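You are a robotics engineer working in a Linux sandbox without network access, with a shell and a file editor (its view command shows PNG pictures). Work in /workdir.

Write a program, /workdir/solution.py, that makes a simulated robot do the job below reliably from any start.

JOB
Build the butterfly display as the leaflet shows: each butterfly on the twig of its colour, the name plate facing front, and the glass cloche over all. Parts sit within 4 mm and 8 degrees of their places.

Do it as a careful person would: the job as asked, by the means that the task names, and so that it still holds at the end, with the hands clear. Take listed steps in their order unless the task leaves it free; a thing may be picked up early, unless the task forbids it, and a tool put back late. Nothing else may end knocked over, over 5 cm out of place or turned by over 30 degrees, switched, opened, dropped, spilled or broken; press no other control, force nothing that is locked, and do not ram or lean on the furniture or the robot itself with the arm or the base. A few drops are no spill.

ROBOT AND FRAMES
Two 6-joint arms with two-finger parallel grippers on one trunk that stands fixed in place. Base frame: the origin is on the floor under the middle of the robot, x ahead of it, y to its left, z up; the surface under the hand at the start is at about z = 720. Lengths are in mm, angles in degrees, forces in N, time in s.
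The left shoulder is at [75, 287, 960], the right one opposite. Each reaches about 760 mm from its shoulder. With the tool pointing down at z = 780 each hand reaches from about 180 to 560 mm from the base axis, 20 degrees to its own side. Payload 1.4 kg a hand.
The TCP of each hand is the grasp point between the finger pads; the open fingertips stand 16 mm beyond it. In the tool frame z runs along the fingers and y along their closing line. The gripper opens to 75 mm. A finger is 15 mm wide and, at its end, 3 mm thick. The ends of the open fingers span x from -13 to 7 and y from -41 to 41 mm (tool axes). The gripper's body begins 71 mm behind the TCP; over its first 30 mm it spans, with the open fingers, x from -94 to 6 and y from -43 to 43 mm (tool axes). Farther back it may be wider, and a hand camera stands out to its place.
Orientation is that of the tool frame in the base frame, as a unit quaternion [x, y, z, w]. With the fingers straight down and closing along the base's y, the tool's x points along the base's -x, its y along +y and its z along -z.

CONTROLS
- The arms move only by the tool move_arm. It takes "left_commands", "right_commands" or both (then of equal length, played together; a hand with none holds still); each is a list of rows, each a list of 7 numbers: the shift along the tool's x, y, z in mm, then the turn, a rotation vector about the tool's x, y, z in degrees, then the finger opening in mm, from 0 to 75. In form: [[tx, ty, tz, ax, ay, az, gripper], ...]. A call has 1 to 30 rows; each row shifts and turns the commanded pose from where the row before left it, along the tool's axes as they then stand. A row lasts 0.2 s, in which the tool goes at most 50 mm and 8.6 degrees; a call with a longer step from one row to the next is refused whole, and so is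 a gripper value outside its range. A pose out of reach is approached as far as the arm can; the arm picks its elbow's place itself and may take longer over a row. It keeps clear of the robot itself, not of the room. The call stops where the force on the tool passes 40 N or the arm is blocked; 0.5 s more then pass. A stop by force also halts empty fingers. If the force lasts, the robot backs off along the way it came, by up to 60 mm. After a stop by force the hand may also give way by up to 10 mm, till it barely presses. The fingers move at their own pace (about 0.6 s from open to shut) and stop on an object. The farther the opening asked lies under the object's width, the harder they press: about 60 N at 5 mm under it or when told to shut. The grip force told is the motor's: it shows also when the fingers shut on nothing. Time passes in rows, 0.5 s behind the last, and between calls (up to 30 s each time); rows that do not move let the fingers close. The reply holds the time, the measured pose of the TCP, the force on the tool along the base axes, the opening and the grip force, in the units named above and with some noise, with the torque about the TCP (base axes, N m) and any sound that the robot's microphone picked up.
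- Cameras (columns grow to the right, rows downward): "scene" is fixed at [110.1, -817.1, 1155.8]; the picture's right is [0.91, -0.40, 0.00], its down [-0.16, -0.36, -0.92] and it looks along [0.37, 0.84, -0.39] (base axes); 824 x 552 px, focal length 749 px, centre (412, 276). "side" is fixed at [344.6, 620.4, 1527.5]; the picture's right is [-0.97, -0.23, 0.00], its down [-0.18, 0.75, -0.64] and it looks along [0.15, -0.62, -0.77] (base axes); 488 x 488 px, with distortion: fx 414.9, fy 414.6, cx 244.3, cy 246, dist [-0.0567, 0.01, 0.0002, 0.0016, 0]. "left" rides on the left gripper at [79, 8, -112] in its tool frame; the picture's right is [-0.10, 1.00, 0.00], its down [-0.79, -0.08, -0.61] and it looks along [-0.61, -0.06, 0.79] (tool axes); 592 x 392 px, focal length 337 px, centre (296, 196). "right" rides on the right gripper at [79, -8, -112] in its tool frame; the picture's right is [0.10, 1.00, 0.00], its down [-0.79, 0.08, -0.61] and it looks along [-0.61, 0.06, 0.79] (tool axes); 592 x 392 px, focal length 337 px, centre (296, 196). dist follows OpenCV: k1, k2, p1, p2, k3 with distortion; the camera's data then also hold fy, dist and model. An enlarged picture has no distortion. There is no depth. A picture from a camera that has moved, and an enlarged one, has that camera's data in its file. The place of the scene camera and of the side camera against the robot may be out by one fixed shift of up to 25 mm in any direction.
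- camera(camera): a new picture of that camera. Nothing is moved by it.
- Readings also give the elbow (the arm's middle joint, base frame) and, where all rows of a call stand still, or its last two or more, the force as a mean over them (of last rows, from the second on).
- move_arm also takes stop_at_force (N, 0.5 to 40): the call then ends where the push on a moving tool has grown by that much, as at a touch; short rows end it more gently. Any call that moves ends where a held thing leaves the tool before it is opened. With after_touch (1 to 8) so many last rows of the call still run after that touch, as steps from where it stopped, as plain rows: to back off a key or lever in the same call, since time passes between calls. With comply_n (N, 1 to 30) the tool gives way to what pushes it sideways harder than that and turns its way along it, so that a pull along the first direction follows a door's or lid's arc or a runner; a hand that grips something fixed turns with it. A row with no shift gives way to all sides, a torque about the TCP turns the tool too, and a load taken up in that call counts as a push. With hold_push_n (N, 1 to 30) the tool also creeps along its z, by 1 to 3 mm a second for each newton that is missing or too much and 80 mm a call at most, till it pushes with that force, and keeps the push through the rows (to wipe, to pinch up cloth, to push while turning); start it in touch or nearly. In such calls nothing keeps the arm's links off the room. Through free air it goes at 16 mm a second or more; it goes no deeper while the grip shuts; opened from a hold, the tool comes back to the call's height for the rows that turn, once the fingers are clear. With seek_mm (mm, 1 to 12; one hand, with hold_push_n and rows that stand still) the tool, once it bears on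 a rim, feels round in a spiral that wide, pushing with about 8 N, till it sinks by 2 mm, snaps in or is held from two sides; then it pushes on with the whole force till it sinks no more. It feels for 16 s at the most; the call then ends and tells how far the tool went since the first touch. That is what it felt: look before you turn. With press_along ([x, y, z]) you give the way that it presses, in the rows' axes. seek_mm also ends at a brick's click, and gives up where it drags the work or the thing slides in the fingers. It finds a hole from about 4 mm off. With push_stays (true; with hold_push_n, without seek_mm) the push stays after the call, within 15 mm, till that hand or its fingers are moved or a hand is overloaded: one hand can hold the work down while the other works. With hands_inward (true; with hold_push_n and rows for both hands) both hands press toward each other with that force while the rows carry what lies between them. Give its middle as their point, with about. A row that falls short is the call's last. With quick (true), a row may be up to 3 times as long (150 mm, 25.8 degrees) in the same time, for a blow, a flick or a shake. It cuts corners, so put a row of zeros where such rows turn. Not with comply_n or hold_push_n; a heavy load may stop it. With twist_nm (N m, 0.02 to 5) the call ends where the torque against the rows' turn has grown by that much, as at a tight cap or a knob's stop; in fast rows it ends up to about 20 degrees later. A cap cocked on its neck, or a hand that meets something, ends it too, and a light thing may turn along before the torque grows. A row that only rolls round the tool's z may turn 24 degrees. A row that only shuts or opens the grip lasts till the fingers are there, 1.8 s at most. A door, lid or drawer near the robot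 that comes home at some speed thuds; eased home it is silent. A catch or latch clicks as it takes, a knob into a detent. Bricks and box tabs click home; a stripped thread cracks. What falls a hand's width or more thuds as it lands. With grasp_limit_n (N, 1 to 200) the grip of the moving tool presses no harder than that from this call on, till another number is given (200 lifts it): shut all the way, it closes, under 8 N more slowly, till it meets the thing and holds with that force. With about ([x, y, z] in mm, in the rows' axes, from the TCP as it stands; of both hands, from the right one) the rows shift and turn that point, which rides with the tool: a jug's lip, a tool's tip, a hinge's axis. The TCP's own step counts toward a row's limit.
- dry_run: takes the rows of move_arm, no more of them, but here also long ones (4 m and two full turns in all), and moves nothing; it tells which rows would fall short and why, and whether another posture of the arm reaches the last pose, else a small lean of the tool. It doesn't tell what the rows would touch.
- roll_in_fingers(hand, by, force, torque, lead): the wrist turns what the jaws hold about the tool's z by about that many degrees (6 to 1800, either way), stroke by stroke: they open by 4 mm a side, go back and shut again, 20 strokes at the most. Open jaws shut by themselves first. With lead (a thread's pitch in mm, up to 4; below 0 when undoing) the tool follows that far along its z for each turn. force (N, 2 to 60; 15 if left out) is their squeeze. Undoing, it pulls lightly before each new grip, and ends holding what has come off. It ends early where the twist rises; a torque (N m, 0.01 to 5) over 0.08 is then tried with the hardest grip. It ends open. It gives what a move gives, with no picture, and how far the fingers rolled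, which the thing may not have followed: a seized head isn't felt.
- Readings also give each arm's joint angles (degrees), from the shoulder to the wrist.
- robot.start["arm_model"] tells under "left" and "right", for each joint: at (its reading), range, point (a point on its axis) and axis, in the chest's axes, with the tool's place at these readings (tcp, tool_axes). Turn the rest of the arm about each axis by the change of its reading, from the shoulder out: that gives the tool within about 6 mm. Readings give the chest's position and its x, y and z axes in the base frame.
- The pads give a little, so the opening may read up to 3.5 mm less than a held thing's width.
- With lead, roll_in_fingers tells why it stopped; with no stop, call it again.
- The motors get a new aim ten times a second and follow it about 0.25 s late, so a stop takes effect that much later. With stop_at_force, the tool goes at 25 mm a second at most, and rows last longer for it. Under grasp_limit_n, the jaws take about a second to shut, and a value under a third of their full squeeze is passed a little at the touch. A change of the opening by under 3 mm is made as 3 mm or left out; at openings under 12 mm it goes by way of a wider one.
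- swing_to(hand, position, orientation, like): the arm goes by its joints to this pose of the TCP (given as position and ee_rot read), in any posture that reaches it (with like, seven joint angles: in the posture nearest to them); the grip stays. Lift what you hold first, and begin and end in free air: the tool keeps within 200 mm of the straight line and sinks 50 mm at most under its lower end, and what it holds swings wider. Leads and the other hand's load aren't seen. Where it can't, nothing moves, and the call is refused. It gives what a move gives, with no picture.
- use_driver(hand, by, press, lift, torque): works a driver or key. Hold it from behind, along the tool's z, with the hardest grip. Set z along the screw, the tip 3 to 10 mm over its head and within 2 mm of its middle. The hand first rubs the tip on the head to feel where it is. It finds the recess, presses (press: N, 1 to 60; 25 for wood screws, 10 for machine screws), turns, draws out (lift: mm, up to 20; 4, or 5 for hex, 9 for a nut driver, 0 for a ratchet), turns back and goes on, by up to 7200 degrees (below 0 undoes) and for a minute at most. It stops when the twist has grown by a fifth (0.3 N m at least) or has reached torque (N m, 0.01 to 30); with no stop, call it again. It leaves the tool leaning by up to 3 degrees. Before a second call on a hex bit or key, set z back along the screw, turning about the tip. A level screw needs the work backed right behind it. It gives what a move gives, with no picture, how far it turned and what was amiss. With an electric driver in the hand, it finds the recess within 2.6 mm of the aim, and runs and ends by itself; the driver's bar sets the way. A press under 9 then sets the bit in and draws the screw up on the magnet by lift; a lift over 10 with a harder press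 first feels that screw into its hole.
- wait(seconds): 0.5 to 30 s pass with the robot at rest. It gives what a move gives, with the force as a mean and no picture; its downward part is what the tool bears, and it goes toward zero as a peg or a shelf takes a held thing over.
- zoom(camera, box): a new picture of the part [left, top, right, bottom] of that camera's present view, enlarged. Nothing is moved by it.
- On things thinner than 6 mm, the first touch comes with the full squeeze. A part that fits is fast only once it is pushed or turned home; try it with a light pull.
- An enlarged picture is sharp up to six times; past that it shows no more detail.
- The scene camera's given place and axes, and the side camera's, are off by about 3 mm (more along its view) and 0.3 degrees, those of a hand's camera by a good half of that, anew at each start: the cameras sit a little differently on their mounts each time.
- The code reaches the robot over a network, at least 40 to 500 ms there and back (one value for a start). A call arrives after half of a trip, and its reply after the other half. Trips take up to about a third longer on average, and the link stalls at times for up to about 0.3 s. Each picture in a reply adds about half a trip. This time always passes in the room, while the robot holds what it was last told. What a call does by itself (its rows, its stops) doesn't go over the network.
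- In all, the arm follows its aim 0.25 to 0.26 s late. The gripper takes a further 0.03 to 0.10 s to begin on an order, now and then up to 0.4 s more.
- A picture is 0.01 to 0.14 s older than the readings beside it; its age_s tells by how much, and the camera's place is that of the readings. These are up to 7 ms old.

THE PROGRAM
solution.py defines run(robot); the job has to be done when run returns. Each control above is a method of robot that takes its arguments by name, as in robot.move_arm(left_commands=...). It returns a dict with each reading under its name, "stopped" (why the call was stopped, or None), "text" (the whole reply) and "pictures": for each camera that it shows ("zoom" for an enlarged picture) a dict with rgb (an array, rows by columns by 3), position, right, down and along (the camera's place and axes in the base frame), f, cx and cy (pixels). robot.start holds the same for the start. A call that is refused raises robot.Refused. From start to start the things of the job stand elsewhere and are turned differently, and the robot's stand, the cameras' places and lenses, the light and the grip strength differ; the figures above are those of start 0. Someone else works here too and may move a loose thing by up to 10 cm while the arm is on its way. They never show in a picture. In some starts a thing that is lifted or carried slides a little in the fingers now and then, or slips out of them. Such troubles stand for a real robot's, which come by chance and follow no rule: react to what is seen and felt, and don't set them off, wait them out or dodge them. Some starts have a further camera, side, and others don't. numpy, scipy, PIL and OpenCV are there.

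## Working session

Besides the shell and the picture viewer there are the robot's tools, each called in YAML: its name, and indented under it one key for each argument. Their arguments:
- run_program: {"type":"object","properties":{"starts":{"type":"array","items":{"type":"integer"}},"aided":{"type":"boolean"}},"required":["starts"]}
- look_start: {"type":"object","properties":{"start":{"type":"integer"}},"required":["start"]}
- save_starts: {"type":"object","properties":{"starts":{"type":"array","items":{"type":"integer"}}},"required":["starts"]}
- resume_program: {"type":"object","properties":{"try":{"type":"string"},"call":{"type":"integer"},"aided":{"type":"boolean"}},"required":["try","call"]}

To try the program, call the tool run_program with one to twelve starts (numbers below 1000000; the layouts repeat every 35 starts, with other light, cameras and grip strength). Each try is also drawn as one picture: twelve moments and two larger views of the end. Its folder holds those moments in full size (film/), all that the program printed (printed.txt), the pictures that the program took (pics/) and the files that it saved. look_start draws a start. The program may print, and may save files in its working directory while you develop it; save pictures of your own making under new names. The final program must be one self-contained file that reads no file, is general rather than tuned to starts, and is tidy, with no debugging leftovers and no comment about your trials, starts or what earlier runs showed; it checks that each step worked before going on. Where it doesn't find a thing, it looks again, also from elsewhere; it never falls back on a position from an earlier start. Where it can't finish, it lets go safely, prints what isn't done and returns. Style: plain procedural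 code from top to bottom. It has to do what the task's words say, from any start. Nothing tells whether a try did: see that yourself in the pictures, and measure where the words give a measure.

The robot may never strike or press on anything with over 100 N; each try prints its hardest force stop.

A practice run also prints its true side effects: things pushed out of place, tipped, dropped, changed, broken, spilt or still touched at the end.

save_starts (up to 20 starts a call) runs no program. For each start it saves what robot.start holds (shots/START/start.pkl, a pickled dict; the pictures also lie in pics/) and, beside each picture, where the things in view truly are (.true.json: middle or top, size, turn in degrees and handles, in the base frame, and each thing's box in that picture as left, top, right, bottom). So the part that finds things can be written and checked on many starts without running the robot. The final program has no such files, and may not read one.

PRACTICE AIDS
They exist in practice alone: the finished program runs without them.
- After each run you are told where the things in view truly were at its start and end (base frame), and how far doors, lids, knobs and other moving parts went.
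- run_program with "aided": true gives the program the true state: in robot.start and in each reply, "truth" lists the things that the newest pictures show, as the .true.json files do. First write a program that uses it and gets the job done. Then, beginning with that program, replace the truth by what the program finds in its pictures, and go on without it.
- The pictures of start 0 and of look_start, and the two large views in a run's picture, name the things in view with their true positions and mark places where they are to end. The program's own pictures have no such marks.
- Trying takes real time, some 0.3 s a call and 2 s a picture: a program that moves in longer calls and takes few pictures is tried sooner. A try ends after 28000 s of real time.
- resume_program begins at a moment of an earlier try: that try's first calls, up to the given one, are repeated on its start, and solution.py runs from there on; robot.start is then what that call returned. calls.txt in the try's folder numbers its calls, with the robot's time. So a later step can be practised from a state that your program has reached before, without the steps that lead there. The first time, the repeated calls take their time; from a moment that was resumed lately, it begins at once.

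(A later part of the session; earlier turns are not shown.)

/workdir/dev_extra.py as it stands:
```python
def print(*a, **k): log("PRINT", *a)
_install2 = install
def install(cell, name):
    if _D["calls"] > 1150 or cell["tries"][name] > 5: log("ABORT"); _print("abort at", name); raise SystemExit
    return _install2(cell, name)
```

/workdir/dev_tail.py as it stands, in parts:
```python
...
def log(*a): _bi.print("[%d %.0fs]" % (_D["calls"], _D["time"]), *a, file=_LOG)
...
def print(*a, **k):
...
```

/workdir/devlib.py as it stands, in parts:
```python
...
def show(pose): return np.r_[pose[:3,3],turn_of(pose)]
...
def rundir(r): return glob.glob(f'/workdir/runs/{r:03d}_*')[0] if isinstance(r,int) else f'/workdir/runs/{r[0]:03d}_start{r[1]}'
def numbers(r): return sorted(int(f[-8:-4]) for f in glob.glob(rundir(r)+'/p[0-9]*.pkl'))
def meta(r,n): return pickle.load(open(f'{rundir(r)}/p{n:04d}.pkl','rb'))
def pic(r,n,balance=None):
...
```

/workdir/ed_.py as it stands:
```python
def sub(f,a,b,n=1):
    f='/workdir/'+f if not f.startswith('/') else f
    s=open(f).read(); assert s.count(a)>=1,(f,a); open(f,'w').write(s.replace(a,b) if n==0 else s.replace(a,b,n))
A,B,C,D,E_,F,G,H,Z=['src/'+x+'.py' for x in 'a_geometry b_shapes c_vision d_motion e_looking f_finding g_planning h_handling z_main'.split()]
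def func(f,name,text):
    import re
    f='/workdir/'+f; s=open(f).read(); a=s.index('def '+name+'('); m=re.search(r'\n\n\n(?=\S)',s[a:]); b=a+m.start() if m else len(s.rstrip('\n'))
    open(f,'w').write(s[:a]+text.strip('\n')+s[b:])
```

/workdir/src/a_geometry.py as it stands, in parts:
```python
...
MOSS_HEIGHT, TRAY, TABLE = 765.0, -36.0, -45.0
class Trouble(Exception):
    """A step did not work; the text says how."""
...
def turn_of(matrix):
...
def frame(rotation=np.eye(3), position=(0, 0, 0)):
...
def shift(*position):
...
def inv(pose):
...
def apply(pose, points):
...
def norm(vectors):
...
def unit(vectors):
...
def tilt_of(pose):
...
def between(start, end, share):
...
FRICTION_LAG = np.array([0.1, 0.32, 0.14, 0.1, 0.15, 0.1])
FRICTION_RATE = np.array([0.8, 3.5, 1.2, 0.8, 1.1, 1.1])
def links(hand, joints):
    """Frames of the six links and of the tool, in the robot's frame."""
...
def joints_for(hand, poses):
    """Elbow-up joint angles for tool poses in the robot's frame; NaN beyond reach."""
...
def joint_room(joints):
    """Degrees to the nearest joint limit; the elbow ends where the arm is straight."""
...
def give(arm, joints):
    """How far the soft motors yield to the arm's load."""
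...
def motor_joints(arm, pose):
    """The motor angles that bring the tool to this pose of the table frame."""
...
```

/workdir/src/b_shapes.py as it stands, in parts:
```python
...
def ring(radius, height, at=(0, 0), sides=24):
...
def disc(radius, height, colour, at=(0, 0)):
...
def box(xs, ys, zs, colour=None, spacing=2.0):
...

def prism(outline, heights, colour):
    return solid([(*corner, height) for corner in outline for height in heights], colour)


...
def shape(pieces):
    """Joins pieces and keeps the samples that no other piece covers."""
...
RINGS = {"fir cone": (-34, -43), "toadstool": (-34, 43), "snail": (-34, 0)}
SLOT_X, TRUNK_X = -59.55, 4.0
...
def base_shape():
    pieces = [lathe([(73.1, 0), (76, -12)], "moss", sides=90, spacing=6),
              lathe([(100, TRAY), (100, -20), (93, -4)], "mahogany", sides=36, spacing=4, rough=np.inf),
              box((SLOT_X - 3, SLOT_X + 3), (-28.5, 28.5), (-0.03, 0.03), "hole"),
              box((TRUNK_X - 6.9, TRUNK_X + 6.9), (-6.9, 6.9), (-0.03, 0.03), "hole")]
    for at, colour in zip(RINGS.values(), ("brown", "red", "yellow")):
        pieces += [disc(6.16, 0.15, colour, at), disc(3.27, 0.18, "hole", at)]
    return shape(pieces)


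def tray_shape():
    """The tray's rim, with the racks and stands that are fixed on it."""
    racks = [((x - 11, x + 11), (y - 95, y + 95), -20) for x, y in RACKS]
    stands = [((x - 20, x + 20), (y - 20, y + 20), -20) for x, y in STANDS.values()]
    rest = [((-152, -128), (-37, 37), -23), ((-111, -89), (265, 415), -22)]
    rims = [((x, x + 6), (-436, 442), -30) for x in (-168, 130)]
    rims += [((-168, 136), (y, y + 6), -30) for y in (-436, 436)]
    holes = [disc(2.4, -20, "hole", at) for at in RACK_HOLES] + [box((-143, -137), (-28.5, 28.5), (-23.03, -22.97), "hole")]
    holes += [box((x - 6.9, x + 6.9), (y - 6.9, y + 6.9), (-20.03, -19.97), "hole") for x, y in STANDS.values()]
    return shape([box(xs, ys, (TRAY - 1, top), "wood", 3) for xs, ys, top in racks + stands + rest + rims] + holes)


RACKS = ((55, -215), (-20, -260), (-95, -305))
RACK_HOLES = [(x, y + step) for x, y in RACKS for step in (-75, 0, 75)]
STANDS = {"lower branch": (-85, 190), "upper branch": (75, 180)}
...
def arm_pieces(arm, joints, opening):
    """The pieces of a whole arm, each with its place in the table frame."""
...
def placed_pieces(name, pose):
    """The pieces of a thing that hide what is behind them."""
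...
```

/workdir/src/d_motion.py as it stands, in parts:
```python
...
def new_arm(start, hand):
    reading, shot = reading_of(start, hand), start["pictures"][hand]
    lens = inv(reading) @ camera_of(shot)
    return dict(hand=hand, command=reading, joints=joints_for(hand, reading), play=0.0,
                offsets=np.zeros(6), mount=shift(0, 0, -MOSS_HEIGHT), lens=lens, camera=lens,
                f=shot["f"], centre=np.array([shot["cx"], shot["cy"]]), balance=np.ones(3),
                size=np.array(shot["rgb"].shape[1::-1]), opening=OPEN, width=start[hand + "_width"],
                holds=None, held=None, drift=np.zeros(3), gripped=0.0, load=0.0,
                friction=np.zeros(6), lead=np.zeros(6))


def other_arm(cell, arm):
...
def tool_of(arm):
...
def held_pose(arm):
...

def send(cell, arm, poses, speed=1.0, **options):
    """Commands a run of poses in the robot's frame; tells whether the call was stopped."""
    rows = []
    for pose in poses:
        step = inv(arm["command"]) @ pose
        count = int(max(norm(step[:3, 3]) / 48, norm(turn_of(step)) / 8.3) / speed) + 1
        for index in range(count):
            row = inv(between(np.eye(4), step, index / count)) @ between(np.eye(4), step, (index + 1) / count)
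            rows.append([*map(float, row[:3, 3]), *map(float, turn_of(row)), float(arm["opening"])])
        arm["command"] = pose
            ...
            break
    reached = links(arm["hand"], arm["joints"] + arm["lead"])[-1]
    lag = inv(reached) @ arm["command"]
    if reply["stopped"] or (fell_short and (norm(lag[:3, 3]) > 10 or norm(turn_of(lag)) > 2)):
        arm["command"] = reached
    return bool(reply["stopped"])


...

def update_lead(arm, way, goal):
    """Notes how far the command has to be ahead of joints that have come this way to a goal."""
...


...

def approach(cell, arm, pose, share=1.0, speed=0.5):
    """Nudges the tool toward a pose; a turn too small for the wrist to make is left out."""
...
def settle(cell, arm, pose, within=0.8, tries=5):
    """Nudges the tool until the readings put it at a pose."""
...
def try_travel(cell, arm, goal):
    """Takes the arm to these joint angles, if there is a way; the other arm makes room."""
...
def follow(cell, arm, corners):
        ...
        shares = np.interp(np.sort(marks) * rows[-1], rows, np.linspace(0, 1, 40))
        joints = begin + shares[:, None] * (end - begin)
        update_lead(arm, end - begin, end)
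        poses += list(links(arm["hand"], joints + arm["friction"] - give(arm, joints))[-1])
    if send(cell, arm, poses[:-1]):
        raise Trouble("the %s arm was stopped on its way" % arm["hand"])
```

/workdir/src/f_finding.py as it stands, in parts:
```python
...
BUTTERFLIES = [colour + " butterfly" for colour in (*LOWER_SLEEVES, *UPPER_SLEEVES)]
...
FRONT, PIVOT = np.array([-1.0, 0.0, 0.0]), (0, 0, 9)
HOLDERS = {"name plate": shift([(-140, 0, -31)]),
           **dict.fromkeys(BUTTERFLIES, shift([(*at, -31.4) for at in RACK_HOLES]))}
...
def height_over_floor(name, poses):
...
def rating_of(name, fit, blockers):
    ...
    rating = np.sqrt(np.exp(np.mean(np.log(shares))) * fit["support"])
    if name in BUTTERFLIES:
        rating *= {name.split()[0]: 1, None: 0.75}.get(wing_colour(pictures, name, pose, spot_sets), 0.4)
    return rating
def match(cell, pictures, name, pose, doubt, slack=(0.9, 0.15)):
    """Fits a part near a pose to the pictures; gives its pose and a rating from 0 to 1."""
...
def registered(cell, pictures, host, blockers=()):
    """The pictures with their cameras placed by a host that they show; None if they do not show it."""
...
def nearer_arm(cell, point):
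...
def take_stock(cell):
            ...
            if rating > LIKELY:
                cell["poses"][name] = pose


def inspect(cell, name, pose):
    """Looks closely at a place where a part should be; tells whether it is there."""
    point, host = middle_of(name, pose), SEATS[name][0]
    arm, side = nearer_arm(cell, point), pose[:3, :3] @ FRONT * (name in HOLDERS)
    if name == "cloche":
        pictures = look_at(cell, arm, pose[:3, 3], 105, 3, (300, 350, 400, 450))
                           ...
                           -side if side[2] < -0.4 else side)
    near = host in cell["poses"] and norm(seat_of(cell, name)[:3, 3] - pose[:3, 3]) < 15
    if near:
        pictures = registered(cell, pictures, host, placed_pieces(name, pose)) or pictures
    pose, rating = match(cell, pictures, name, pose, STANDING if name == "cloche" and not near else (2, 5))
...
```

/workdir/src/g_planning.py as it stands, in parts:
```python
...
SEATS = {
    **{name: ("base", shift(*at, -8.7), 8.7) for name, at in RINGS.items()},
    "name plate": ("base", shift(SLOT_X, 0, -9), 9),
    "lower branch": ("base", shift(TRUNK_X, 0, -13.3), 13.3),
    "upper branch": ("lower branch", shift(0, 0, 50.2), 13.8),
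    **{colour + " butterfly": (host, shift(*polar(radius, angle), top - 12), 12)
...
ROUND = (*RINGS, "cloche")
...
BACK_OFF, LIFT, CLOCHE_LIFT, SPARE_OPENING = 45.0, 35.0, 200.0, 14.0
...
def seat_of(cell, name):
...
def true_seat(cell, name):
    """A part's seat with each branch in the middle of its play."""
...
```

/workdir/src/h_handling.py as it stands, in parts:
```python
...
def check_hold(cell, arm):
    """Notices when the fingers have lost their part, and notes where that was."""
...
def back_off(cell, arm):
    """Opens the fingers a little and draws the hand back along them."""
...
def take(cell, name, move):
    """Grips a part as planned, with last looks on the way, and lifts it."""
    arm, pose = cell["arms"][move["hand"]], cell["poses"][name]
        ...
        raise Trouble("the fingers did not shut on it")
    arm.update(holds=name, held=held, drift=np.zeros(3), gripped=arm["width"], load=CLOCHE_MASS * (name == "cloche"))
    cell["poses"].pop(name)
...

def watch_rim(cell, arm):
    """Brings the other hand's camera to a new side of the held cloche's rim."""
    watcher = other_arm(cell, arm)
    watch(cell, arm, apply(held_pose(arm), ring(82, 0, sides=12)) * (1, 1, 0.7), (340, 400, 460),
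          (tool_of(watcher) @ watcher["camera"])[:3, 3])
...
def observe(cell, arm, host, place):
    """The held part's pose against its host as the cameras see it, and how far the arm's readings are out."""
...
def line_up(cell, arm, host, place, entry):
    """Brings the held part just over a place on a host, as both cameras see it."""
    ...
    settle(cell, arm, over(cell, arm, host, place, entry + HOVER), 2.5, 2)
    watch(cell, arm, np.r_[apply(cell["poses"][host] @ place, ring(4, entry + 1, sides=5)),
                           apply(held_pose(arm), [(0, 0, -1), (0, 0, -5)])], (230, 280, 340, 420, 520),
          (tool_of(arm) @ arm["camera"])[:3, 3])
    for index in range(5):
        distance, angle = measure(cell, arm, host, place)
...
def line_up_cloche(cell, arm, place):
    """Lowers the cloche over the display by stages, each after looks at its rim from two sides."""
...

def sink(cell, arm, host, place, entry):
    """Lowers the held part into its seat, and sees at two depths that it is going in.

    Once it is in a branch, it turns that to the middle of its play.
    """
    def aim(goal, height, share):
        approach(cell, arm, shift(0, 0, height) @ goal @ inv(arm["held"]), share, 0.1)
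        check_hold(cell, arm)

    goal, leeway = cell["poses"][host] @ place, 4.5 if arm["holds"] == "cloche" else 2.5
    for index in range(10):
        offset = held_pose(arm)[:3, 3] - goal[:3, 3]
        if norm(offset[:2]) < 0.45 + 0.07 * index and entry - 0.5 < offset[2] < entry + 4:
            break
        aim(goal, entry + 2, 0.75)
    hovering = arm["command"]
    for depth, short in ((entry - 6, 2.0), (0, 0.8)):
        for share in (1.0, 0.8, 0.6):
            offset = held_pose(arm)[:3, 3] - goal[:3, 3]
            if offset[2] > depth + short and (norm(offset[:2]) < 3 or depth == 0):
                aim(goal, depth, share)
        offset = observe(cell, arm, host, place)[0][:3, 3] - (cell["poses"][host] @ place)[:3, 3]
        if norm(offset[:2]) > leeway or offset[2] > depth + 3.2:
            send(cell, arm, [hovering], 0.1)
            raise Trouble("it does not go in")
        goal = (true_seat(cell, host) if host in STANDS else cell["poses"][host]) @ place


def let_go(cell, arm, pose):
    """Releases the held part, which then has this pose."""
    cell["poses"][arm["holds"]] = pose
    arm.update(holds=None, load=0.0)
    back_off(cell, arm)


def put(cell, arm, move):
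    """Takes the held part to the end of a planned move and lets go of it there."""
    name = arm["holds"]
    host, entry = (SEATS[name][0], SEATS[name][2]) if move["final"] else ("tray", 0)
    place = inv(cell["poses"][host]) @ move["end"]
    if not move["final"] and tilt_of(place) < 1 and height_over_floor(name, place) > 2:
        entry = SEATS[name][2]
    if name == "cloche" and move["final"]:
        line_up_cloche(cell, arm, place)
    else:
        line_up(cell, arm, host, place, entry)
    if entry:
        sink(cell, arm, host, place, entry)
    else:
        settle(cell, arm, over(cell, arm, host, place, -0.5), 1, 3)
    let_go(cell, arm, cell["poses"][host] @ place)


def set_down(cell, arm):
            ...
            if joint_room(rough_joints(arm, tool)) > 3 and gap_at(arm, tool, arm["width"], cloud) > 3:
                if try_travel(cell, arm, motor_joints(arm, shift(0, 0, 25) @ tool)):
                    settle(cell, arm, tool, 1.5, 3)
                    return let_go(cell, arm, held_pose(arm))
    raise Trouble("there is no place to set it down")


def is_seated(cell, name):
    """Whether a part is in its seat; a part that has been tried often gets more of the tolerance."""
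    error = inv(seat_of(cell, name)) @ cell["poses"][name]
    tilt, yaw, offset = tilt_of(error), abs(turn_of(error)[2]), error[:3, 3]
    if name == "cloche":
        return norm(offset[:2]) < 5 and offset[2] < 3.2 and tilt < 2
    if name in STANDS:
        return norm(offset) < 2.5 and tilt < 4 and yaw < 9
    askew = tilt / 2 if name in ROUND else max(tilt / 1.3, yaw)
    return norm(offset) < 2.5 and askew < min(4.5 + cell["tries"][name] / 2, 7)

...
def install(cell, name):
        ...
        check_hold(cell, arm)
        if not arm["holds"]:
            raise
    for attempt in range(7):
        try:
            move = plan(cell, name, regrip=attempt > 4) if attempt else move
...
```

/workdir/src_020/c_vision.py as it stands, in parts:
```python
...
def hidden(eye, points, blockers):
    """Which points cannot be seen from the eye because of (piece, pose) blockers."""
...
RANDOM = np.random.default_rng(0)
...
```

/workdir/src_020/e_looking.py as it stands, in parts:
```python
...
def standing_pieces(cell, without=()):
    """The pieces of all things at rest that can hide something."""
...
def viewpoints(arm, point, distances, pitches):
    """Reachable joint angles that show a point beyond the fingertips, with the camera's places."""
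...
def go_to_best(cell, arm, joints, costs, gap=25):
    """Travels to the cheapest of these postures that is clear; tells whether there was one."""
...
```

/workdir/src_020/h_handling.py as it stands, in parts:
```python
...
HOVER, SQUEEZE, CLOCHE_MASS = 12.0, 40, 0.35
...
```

```bash
cd /workdir && cat > e3.py <<'EOF'
from ed_ import *
func(B,'tray_shape','''
def tray_shape():
    """The racks and stands that are fixed on the tray."""
    blocks = [((x - 11, x + 11), (y - 95, y + 95), -20) for x, y in RACKS]
    blocks += [((x - 20, x + 20), (y - 20, y + 20), -20) for x, y in STANDS.values()]
    blocks += [((-151, -129), (-36, 36), -24), ((-111, -89), (265, 415), -22)]
    holes = [disc(2.4, -20, "hole", at) for at in RACK_HOLES] + [slot(-140, 0, -24, 3, 28.5)]
    holes += [slot(x, y, -20, 6.9, 6.9) for x, y in STANDS.values()]
    return shape([box(xs, ys, (TRAY, top), "wood", 3) for xs, ys, top in blocks] + holes)
''')
sub(B,'''def prism(outline''','''def slot(x, y, z, half_x, half_y):
    return box((x - half_x, x + half_x), (y - half_y, y + half_y), (z - 0.03, z + 0.03), "hole")


def prism(outline''')
sub(B,'''              box((SLOT_X - 3, SLOT_X + 3), (-28.5, 28.5), (-0.03, 0.03), "hole"),
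              box((TRUNK_X - 6.9, TRUNK_X + 6.9), (-6.9, 6.9), (-0.03, 0.03), "hole")]''','''              slot(SLOT_X, 0, 0, 3, 28.5), slot(TRUNK_X, 0, 0, 6.9, 6.9)]''')
# motion: aim instead of lead
sub(D,'friction=np.zeros(6), lead=np.zeros(6))','friction=np.zeros(6), aim=joints_for(hand, reading), watched=np.zeros(3))')
sub(D,'''    reached = links(arm["hand"], arm["joints"] + arm["lead"])[-1]
    lag = inv(reached) @ arm["command"]
''','''    lag = inv(command_for(arm, arm["joints"])) @ arm["command"]
''')
sub(D,'''        arm["command"] = reached
''','''        arm.update(command=command_for(arm, arm["joints"]), aim=arm["joints"])
''')
sub(D,'''def send(cell''','''def command_for(arm, joints):
    """The pose to command so that the motors come to these angles against friction and load."""
    return links(arm["hand"], joints + arm["friction"] - give(arm, joints))[-1]


def set_aim(arm, joints):
    """Notes the angles that the motors are sent to, and to which side friction then holds them back."""
    friction = arm["friction"] + FRICTION_RATE * (joints - arm["aim"])
    arm.update(aim=joints, friction=np.clip(friction, -FRICTION_LAG, FRICTION_LAG))


def send(cell''')
func(D,'update_lead','''
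def drive(cell, arm, joints, speed):
    """Sends the motors straight to these angles."""
    if not joint_room(joints) > -3:
        raise Trouble("a pose is out of the %s arm's reach" % arm["hand"])
    set_aim(arm, joints)
    send(cell, arm, [command_for(arm, joints)], speed)
''')
func(D,'nudge','''
def nudge(cell, arm, pose, share=1.0, speed=0.3):
    """Moves straight by a share of the way from where the tool is to a pose."""
    drive(cell, arm, arm["aim"] + share * (motor_joints(arm, pose) - arm["joints"]), speed)
''')
sub(D,'def approach(cell, arm, pose, share=1.0, speed=0.5):','def approach(cell, arm, pose, share=1.0, speed=0.17):')
sub(D,'''        joints = begin + shares[:, None] * (end - begin)
        update_lead(arm, end - begin, end)
        poses += list(links(arm["hand"], joints + arm["friction"] - give(arm, joints))[-1])
''','''        set_aim(arm, end)
        poses += list(command_for(arm, begin + shares[:, None] * (end - begin)))
''')
# handling
func(H,'watch','''
def watch(cell, arm, points, distances):
    """Brings the other hand's camera to a new side from which it sees these points.

    It looks along the fingers' closing line if it can, as their own camera looks across that.
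    """
    watcher, middle = other_arm(cell, arm), points.mean(axis=0)
    joints, eyes = viewpoints(watcher, middle, distances, (0, 12, 24, 34, 44, 54))
    blockers = standing_pieces(cell) + arm_pieces(arm, arm["joints"], arm["width"])
    blockers += placed_pieces(arm["holds"], held_pose(arm))
    blind, views = np.mean([hidden(point, eyes, blockers) for point in points], axis=0), unit(eyes - middle)
    if arm["holds"] == "cloche":
        slant = 60 * (unit(views[:, :2]) @ unit(arm["watched"][:2])) ** 2 + 60 * np.abs(views[:, 2] - 0.6)
    else:
        slant = 9 / (0.15 + (views @ tool_of(arm)[:3, 1]) ** 2) + 10 * views[:, 2]
        slant += 15 * (views @ arm["watched"] > 0.96)
    costs = (70 * blind + slant + norm(eyes - middle) / 25 + np.abs(joints - watcher["joints"]).max(axis=1) / 15
             + RANDOM.uniform(0, 3, len(eyes)))
    if not go_to_best(cell, watcher, joints, costs, 35) and arm["holds"] == "cloche":
        raise Trouble("the other hand finds no place to watch from")
    arm["watched"] = unit((tool_of(watcher) @ watcher["camera"])[:3, 3] - middle)
''')
func(H,'watch_rim','''
def watch_rim(cell, arm):
    watch(cell, arm, apply(held_pose(arm), ring(82, 0, sides=12)) * (1, 1, 0.7), (340, 400, 460))
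''')
sub(H,'''    watch(cell, arm, np.r_[apply(cell["poses"][host] @ place, ring(4, entry + 1, sides=5)),
                           apply(held_pose(arm), [(0, 0, -1), (0, 0, -5)])], (230, 280, 340, 420, 520),
          (tool_of(arm) @ arm["camera"])[:3, 3])
''','''    rings = [ring(5, entry + height, sides=5) for height in (1, HOVER / 2, HOVER, HOVER + 5)]
    watch(cell, arm, apply(cell["poses"][host] @ place, np.concatenate(rings)), (230, 280, 340, 420, 520))
''')
func(H,'sink','''
def sink(cell, arm, host, place, entry):
    """Lowers the held part into its seat, and sees at two depths that it is going in.

    Once it is in a branch, it takes that to the middle of its play.
    """
    def offset():
        return (inv(goal) @ held_pose(arm))[:3, 3]

    def aim(height, share):
        approach(cell, arm, goal @ shift(0, 0, height) @ inv(arm["held"]), share)
        check_hold(cell, arm)

    def is_seen_down_to(height):
        pose = observe(cell, arm, host, place)[0]
        seen = (inv(cell["poses"][host] @ place) @ pose)[:3, 3]
        return norm(seen[:2]) < 5 and seen[2] < height

    goal = cell["poses"][host] @ place
    for _ in range(2):
        for index in range(10):
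            if norm(offset()[:2]) < 0.45 + 0.07 * index and entry - 0.5 < offset()[2] < entry + 3.5:
                break
            aim(entry + 2, 0.75)
        hovering = arm["aim"]
        for share in (1.0, 0.7):
            if offset()[2] > entry - 4.5 and norm(offset()[:2]) < 3:
                aim(entry - 6, share)
        if offset()[2] < entry - 2:
            break
        drive(cell, arm, hovering, 0.15)
    if offset()[2] < entry - 2 and is_seen_down_to(entry - 2.8):
        middle = (true_seat(cell, host) if host in STANDS else cell["poses"][host]) @ place
        goal = frame(between(goal, middle, 0.6)[:3, :3], middle[:3, 3])
        for share in (1.0, 0.8, 0.8):
            if offset()[2] > 1.5 or (norm(offset()[:2]) > 1.5 and host in STANDS):
                aim(0.3, share)
        if is_seen_down_to(3.2):
            return
    drive(cell, arm, hovering, 0.15)
    raise Trouble("it does not go in")
''')
func(H,'let_go','''
def let_go(cell, arm, pose):
    """Eases the held part's weight off the arm and releases it; it then has this pose."""
    if arm["load"]:
        arm["load"] = 0.0
        nudge(cell, arm, pose @ inv(arm["held"]), speed=0.1)
        settle(cell, arm, pose @ inv(arm["held"]), 2, 2)
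    cell["poses"][arm["holds"]] = pose
    arm["holds"] = None
    back_off(cell, arm)


def lay(cell, arm, pose):
    """Lays the held part on the tray at this pose, if there is a way there."""
    tool = pose @ inv(arm["held"])
    if not try_travel(cell, arm, motor_joints(arm, shift(0, 0, 25) @ tool)):
        return False
    settle(cell, arm, shift(0, 0, 10) @ tool, 2, 2)
    settle(cell, arm, tool, 1.5, 2)
    let_go(cell, arm, held_pose(arm))
    return True
''')
func(H,'put','''
def put(cell, arm, move):
    """Takes the held part to the end of a planned move and lets go of it there."""
    name = arm["holds"]
    host, entry = SEATS[name][0] if move["final"] else "tray", SEATS[name][2]
    place = inv(cell["poses"][host]) @ move["end"]
    if not move["final"] and height_over_floor(name, move["end"]) < 1:
        if not lay(cell, arm, move["end"]):
            raise Trouble("there is no clear way to where it can be gripped anew")
        return
    if name == "cloche":
        line_up_cloche(cell, arm, place)
    else:
        line_up(cell, arm, host, place, entry)
    sink(cell, arm, host, place, entry)
    let_go(cell, arm, cell["poses"][host] @ place)
''')
sub(H,'''                if try_travel(cell, arm, motor_joints(arm, shift(0, 0, 25) @ tool)):
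                    settle(cell, arm, tool, 1.5, 3)
                    return let_go(cell, arm, held_pose(arm))
''','''                if lay(cell, arm, tool @ arm["held"]):
                    return
''')
func(H,'is_seated','''
def is_seated(cell, name):
    """Whether a part is in its seat; one that has been tried often, or has passed before, gets more leeway."""
    error = inv(seat_of(cell, name)) @ cell["poses"][name]
    tilt, yaw, offset = tilt_of(error), abs(turn_of(error)[2]), apply(error, PIVOT) - PIVOT
    if name == "cloche":
        return norm(offset[:2]) < 5 and offset[2] < 3.2 and tilt < 2
    straight = name not in BUTTERFLIES or yaw < min(5 + cell["tries"][name] / 2, 7.5) + 2 * (name in cell["done"])
    return norm(offset[:2]) < 4 and offset[2] < 3 and tilt < 10 and straight and (name in ROUND or yaw < 20)
''')
sub(H,'''    """Grips a part as planned, with last looks on the way, and lifts it."""''','''    """Grips a part as planned and lifts it, unless the last looks on the way show it seated."""''')
sub(H,'''    cell["poses"][name] = pose
    settle(cell, arm, pose @ grip @ shift(0, 0, -7), 1.5, 2)''','''    cell["poses"][name] = pose
    if is_seated(cell, name):
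        return nudge(cell, arm, pose @ grip @ shift(0, 0, -BACK_OFF))
    settle(cell, arm, pose @ grip @ shift(0, 0, -7), 1.5, 2)''')
sub(H,'''    arm.update(holds=name, held=held, drift=np.zeros(3), gripped=arm["width"], load=CLOCHE_MASS * (name == "cloche"))''','''    arm.update(holds=name, held=held, drift=np.zeros(3), watched=np.zeros(3), gripped=arm["width"],
               load=CLOCHE_MASS * (name == "cloche"))''')
sub(H,'''            raise
    for attempt in range(7):''','''            raise
    if not arm["holds"]:
        return True
    for attempt in range(7):''')
sub(F,'''    if name in BUTTERFLIES:
        rating *=''','''    if name in BUTTERFLIES and pose[2, 3] < 10:
        rating *=''')
sub(F,'''    arm, side = nearer_arm(cell, point), pose[:3, :3] @ FRONT * (name in HOLDERS)
''','''    near = host in cell["poses"] and norm(seat_of(cell, name)[:3, 3] - pose[:3, 3]) < 15
    arm, side = nearer_arm(cell, point), pose[:3, :3] @ FRONT * (name in HOLDERS and not near)
''')
sub(F,'''    near = host in cell["poses"] and norm(seat_of(cell, name)[:3, 3] - pose[:3, 3]) < 15
    if near:''','''    if near:''')
EOF
python3 e3.py; cat > t.py <<'EOF'
exec(open('/workdir/devlib.py').read())
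import re,collections
A=collections.defaultdict(list);B=collections.defaultdict(list)
_fe=fit_edges
for r in [(20,0),(20,2),(20,7),(20,15),(20,18)]:
    L=open(rundir(r)+'/log.txt').read()
    for m in re.finditer(r'\[(\d+) \d+s\] follow_base',L):
        n=int(m[1]); ns=[k for k in numbers(r) if k<=n][-4:]; cell=meta(r,n); cell['done']=[k for k,p in cell['poses'].items() if k in SEATS and norm(p[:2,3])<80]; P=[pic(r,k) for k in ns]; cell['tries']=dict.fromkeys(SEATS,1); s=''
        for name in cell['done']:
            if name in STANDS: continue
            pictures=registered(cell,P,SEATS[name][0]) or P
            pose,rating=match(cell,pictures,name,cell['poses'][name],(1.5,3),(.5,.08)); A[name.split()[-1]].append(rating); cell['poses'][name]=pose
            e=inv(seat_of(cell,name))@pose
            if rating<.5 or not is_seated(cell,name): s+=f' | {name[:6]} {rating:.2f} {show(e).round(1)}'
        print(r,n,[show(cell['poses'][h])[3:].round(1) for h in STANDS if h in cell['done']],s)
    ns=[k for k in numbers(r) if k<45]; first=sorted(glob.glob(rundir(r)+'/cp*.pkl'))[0]; cell=pickle.load(open(first,'rb'))
    for g in (ns[4:8],ns[-5:-1]):
        P=[pic(r,k,cell['arms'][meta(r,k)['hand']]['balance']) for k in g]; P=registered(cell,P,'base')
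        for name in [*RINGS,'name plate']: B[name.split()[-1]].append(match(cell,P,name,seat_of(cell,name),(1.5,3),(.5,.08))[1])
for k in A: print(k,np.sort(A[k])[:8],'empty',np.sort(B[k])[-4:])
EOF
python3 t.py | sed 's/array//g; s/  */ /g'
```

```text
(20, 0) 338 [] 
(20, 0) 744 [([ 0. , 0.3, -0.9])] 
(20, 0) 1133 [([ 0.7, -0.7, 0.3]), ([-0.1, 0.3, 1. ])] 
(20, 2) 313 [] 
(20, 2) 739 [([0. , 0.3, 0.3])] 
(20, 2) 1026 [([0.1, 0.4, 0.2]), ([-0.1, -0. , 1.5])] 
(20, 7) 336 [] 
(20, 7) 574 [([-0. , 0.3, -1.3])] 
(20, 7) 862 [([ 0.3, 0.2, -0.8]), ([-0.1, 0. , -0.8])] 
(20, 15) 352 [] 
(20, 15) 617 [([-0.1, 0.3, -1.8])] 
(20, 18) 444 [] 
cone [0.79 0.79 0.8 0.81 0.83 0.83 0.84 0.84] empty [0.07 0.07 0.07 0.07]
snail [0.73 0.77 0.77 0.79 0.81 0.83 0.83 0.84] empty [0.25 0.25 0.27 0.29]
toadstool [0.78 0.78 0.79 0.79 0.79 0.8 0.8 0.81] empty [0.07 0.08 0.08 0.09]
plate [0.55 0.55 0.56 0.58 0.59 0.61 0.64 0.67] empty [0.18 0.21 0.22 0.23]
butterfly [0.54 0.56 0.57 0.59 0.63 0.64 0.65 0.65] empty []
```

```bash
cd /workdir && ls && wc -l src/*.py && cat build.py
```

```text
__pycache__
bo.py
build.py
cal0.pkl
cal0.py
cal0w.pkl
cfit.py
col.py
dev_extra.py
dev_tail.py
devlib.py
dry.py
e1.py
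e2.py
e3.py
ed.py
ed6.pkl
ed_.py
ev.py
kin.pkl
kin.py
kin2.py
lag.py
lag2.py
lag3.py
lag4.py
lag5.py
lag6.py
lag7.py
layouts.py
lg.sh
lg2.sh
lib.py
meas.py
mont.py
mv.py
pics
pk.py
pl.py
pl2.py
plan.py
plot.py
prof.py
runs
sb.py
sfm.py
sfm6.pkl
sh.py
shots
sight.py
sk.py
solution.py
src
src_020
start0
t.py
t2.py
v
weak.py
  211 src/a_geometry.py
  221 src/b_shapes.py
  311 src/c_vision.py
  248 src/d_motion.py
  145 src/e_looking.py
  275 src/f_finding.py
  220 src/g_planning.py
  334 src/h_handling.py
   85 src/z_main.py
 2050 total
# build.py [final] [resume RUN START CALL]
import glob,sys,base64
s=''.join(open(f).read() for f in sorted(glob.glob('/workdir/src/*.py')))
if 'final' not in sys.argv:
    extra=open('/workdir/dev_extra.py').read()
    if 'resume' in sys.argv:
        r,st,c=map(int,sys.argv[sys.argv.index('resume')+1:][:3])
        f=glob.glob(f'/workdir/runs/{r:03d}_start{st}*/cp{c:04d}.pkl')[0]
        extra+=f'\nimport base64\ndef prepare(cell):\n    cell.update(_pk.loads(base64.b64decode({base64.b64encode(open(f,"rb").read())!r}))); _D["calls"]={c}; _D["cell"]=cell\n    for a in cell["arms"].values(): a.setdefault("gripped",0); a.setdefault("drift",np.zeros(3))\n'
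        extra+='def new_arm(*a): return None\n'
    s+=open('/workdir/dev_tail.py').read().replace('exec(open("/workdir/dev_extra.py").read())',extra)
open('/workdir/solution.py','w').write(s); print(len(s.split('\n')),'lines')
```

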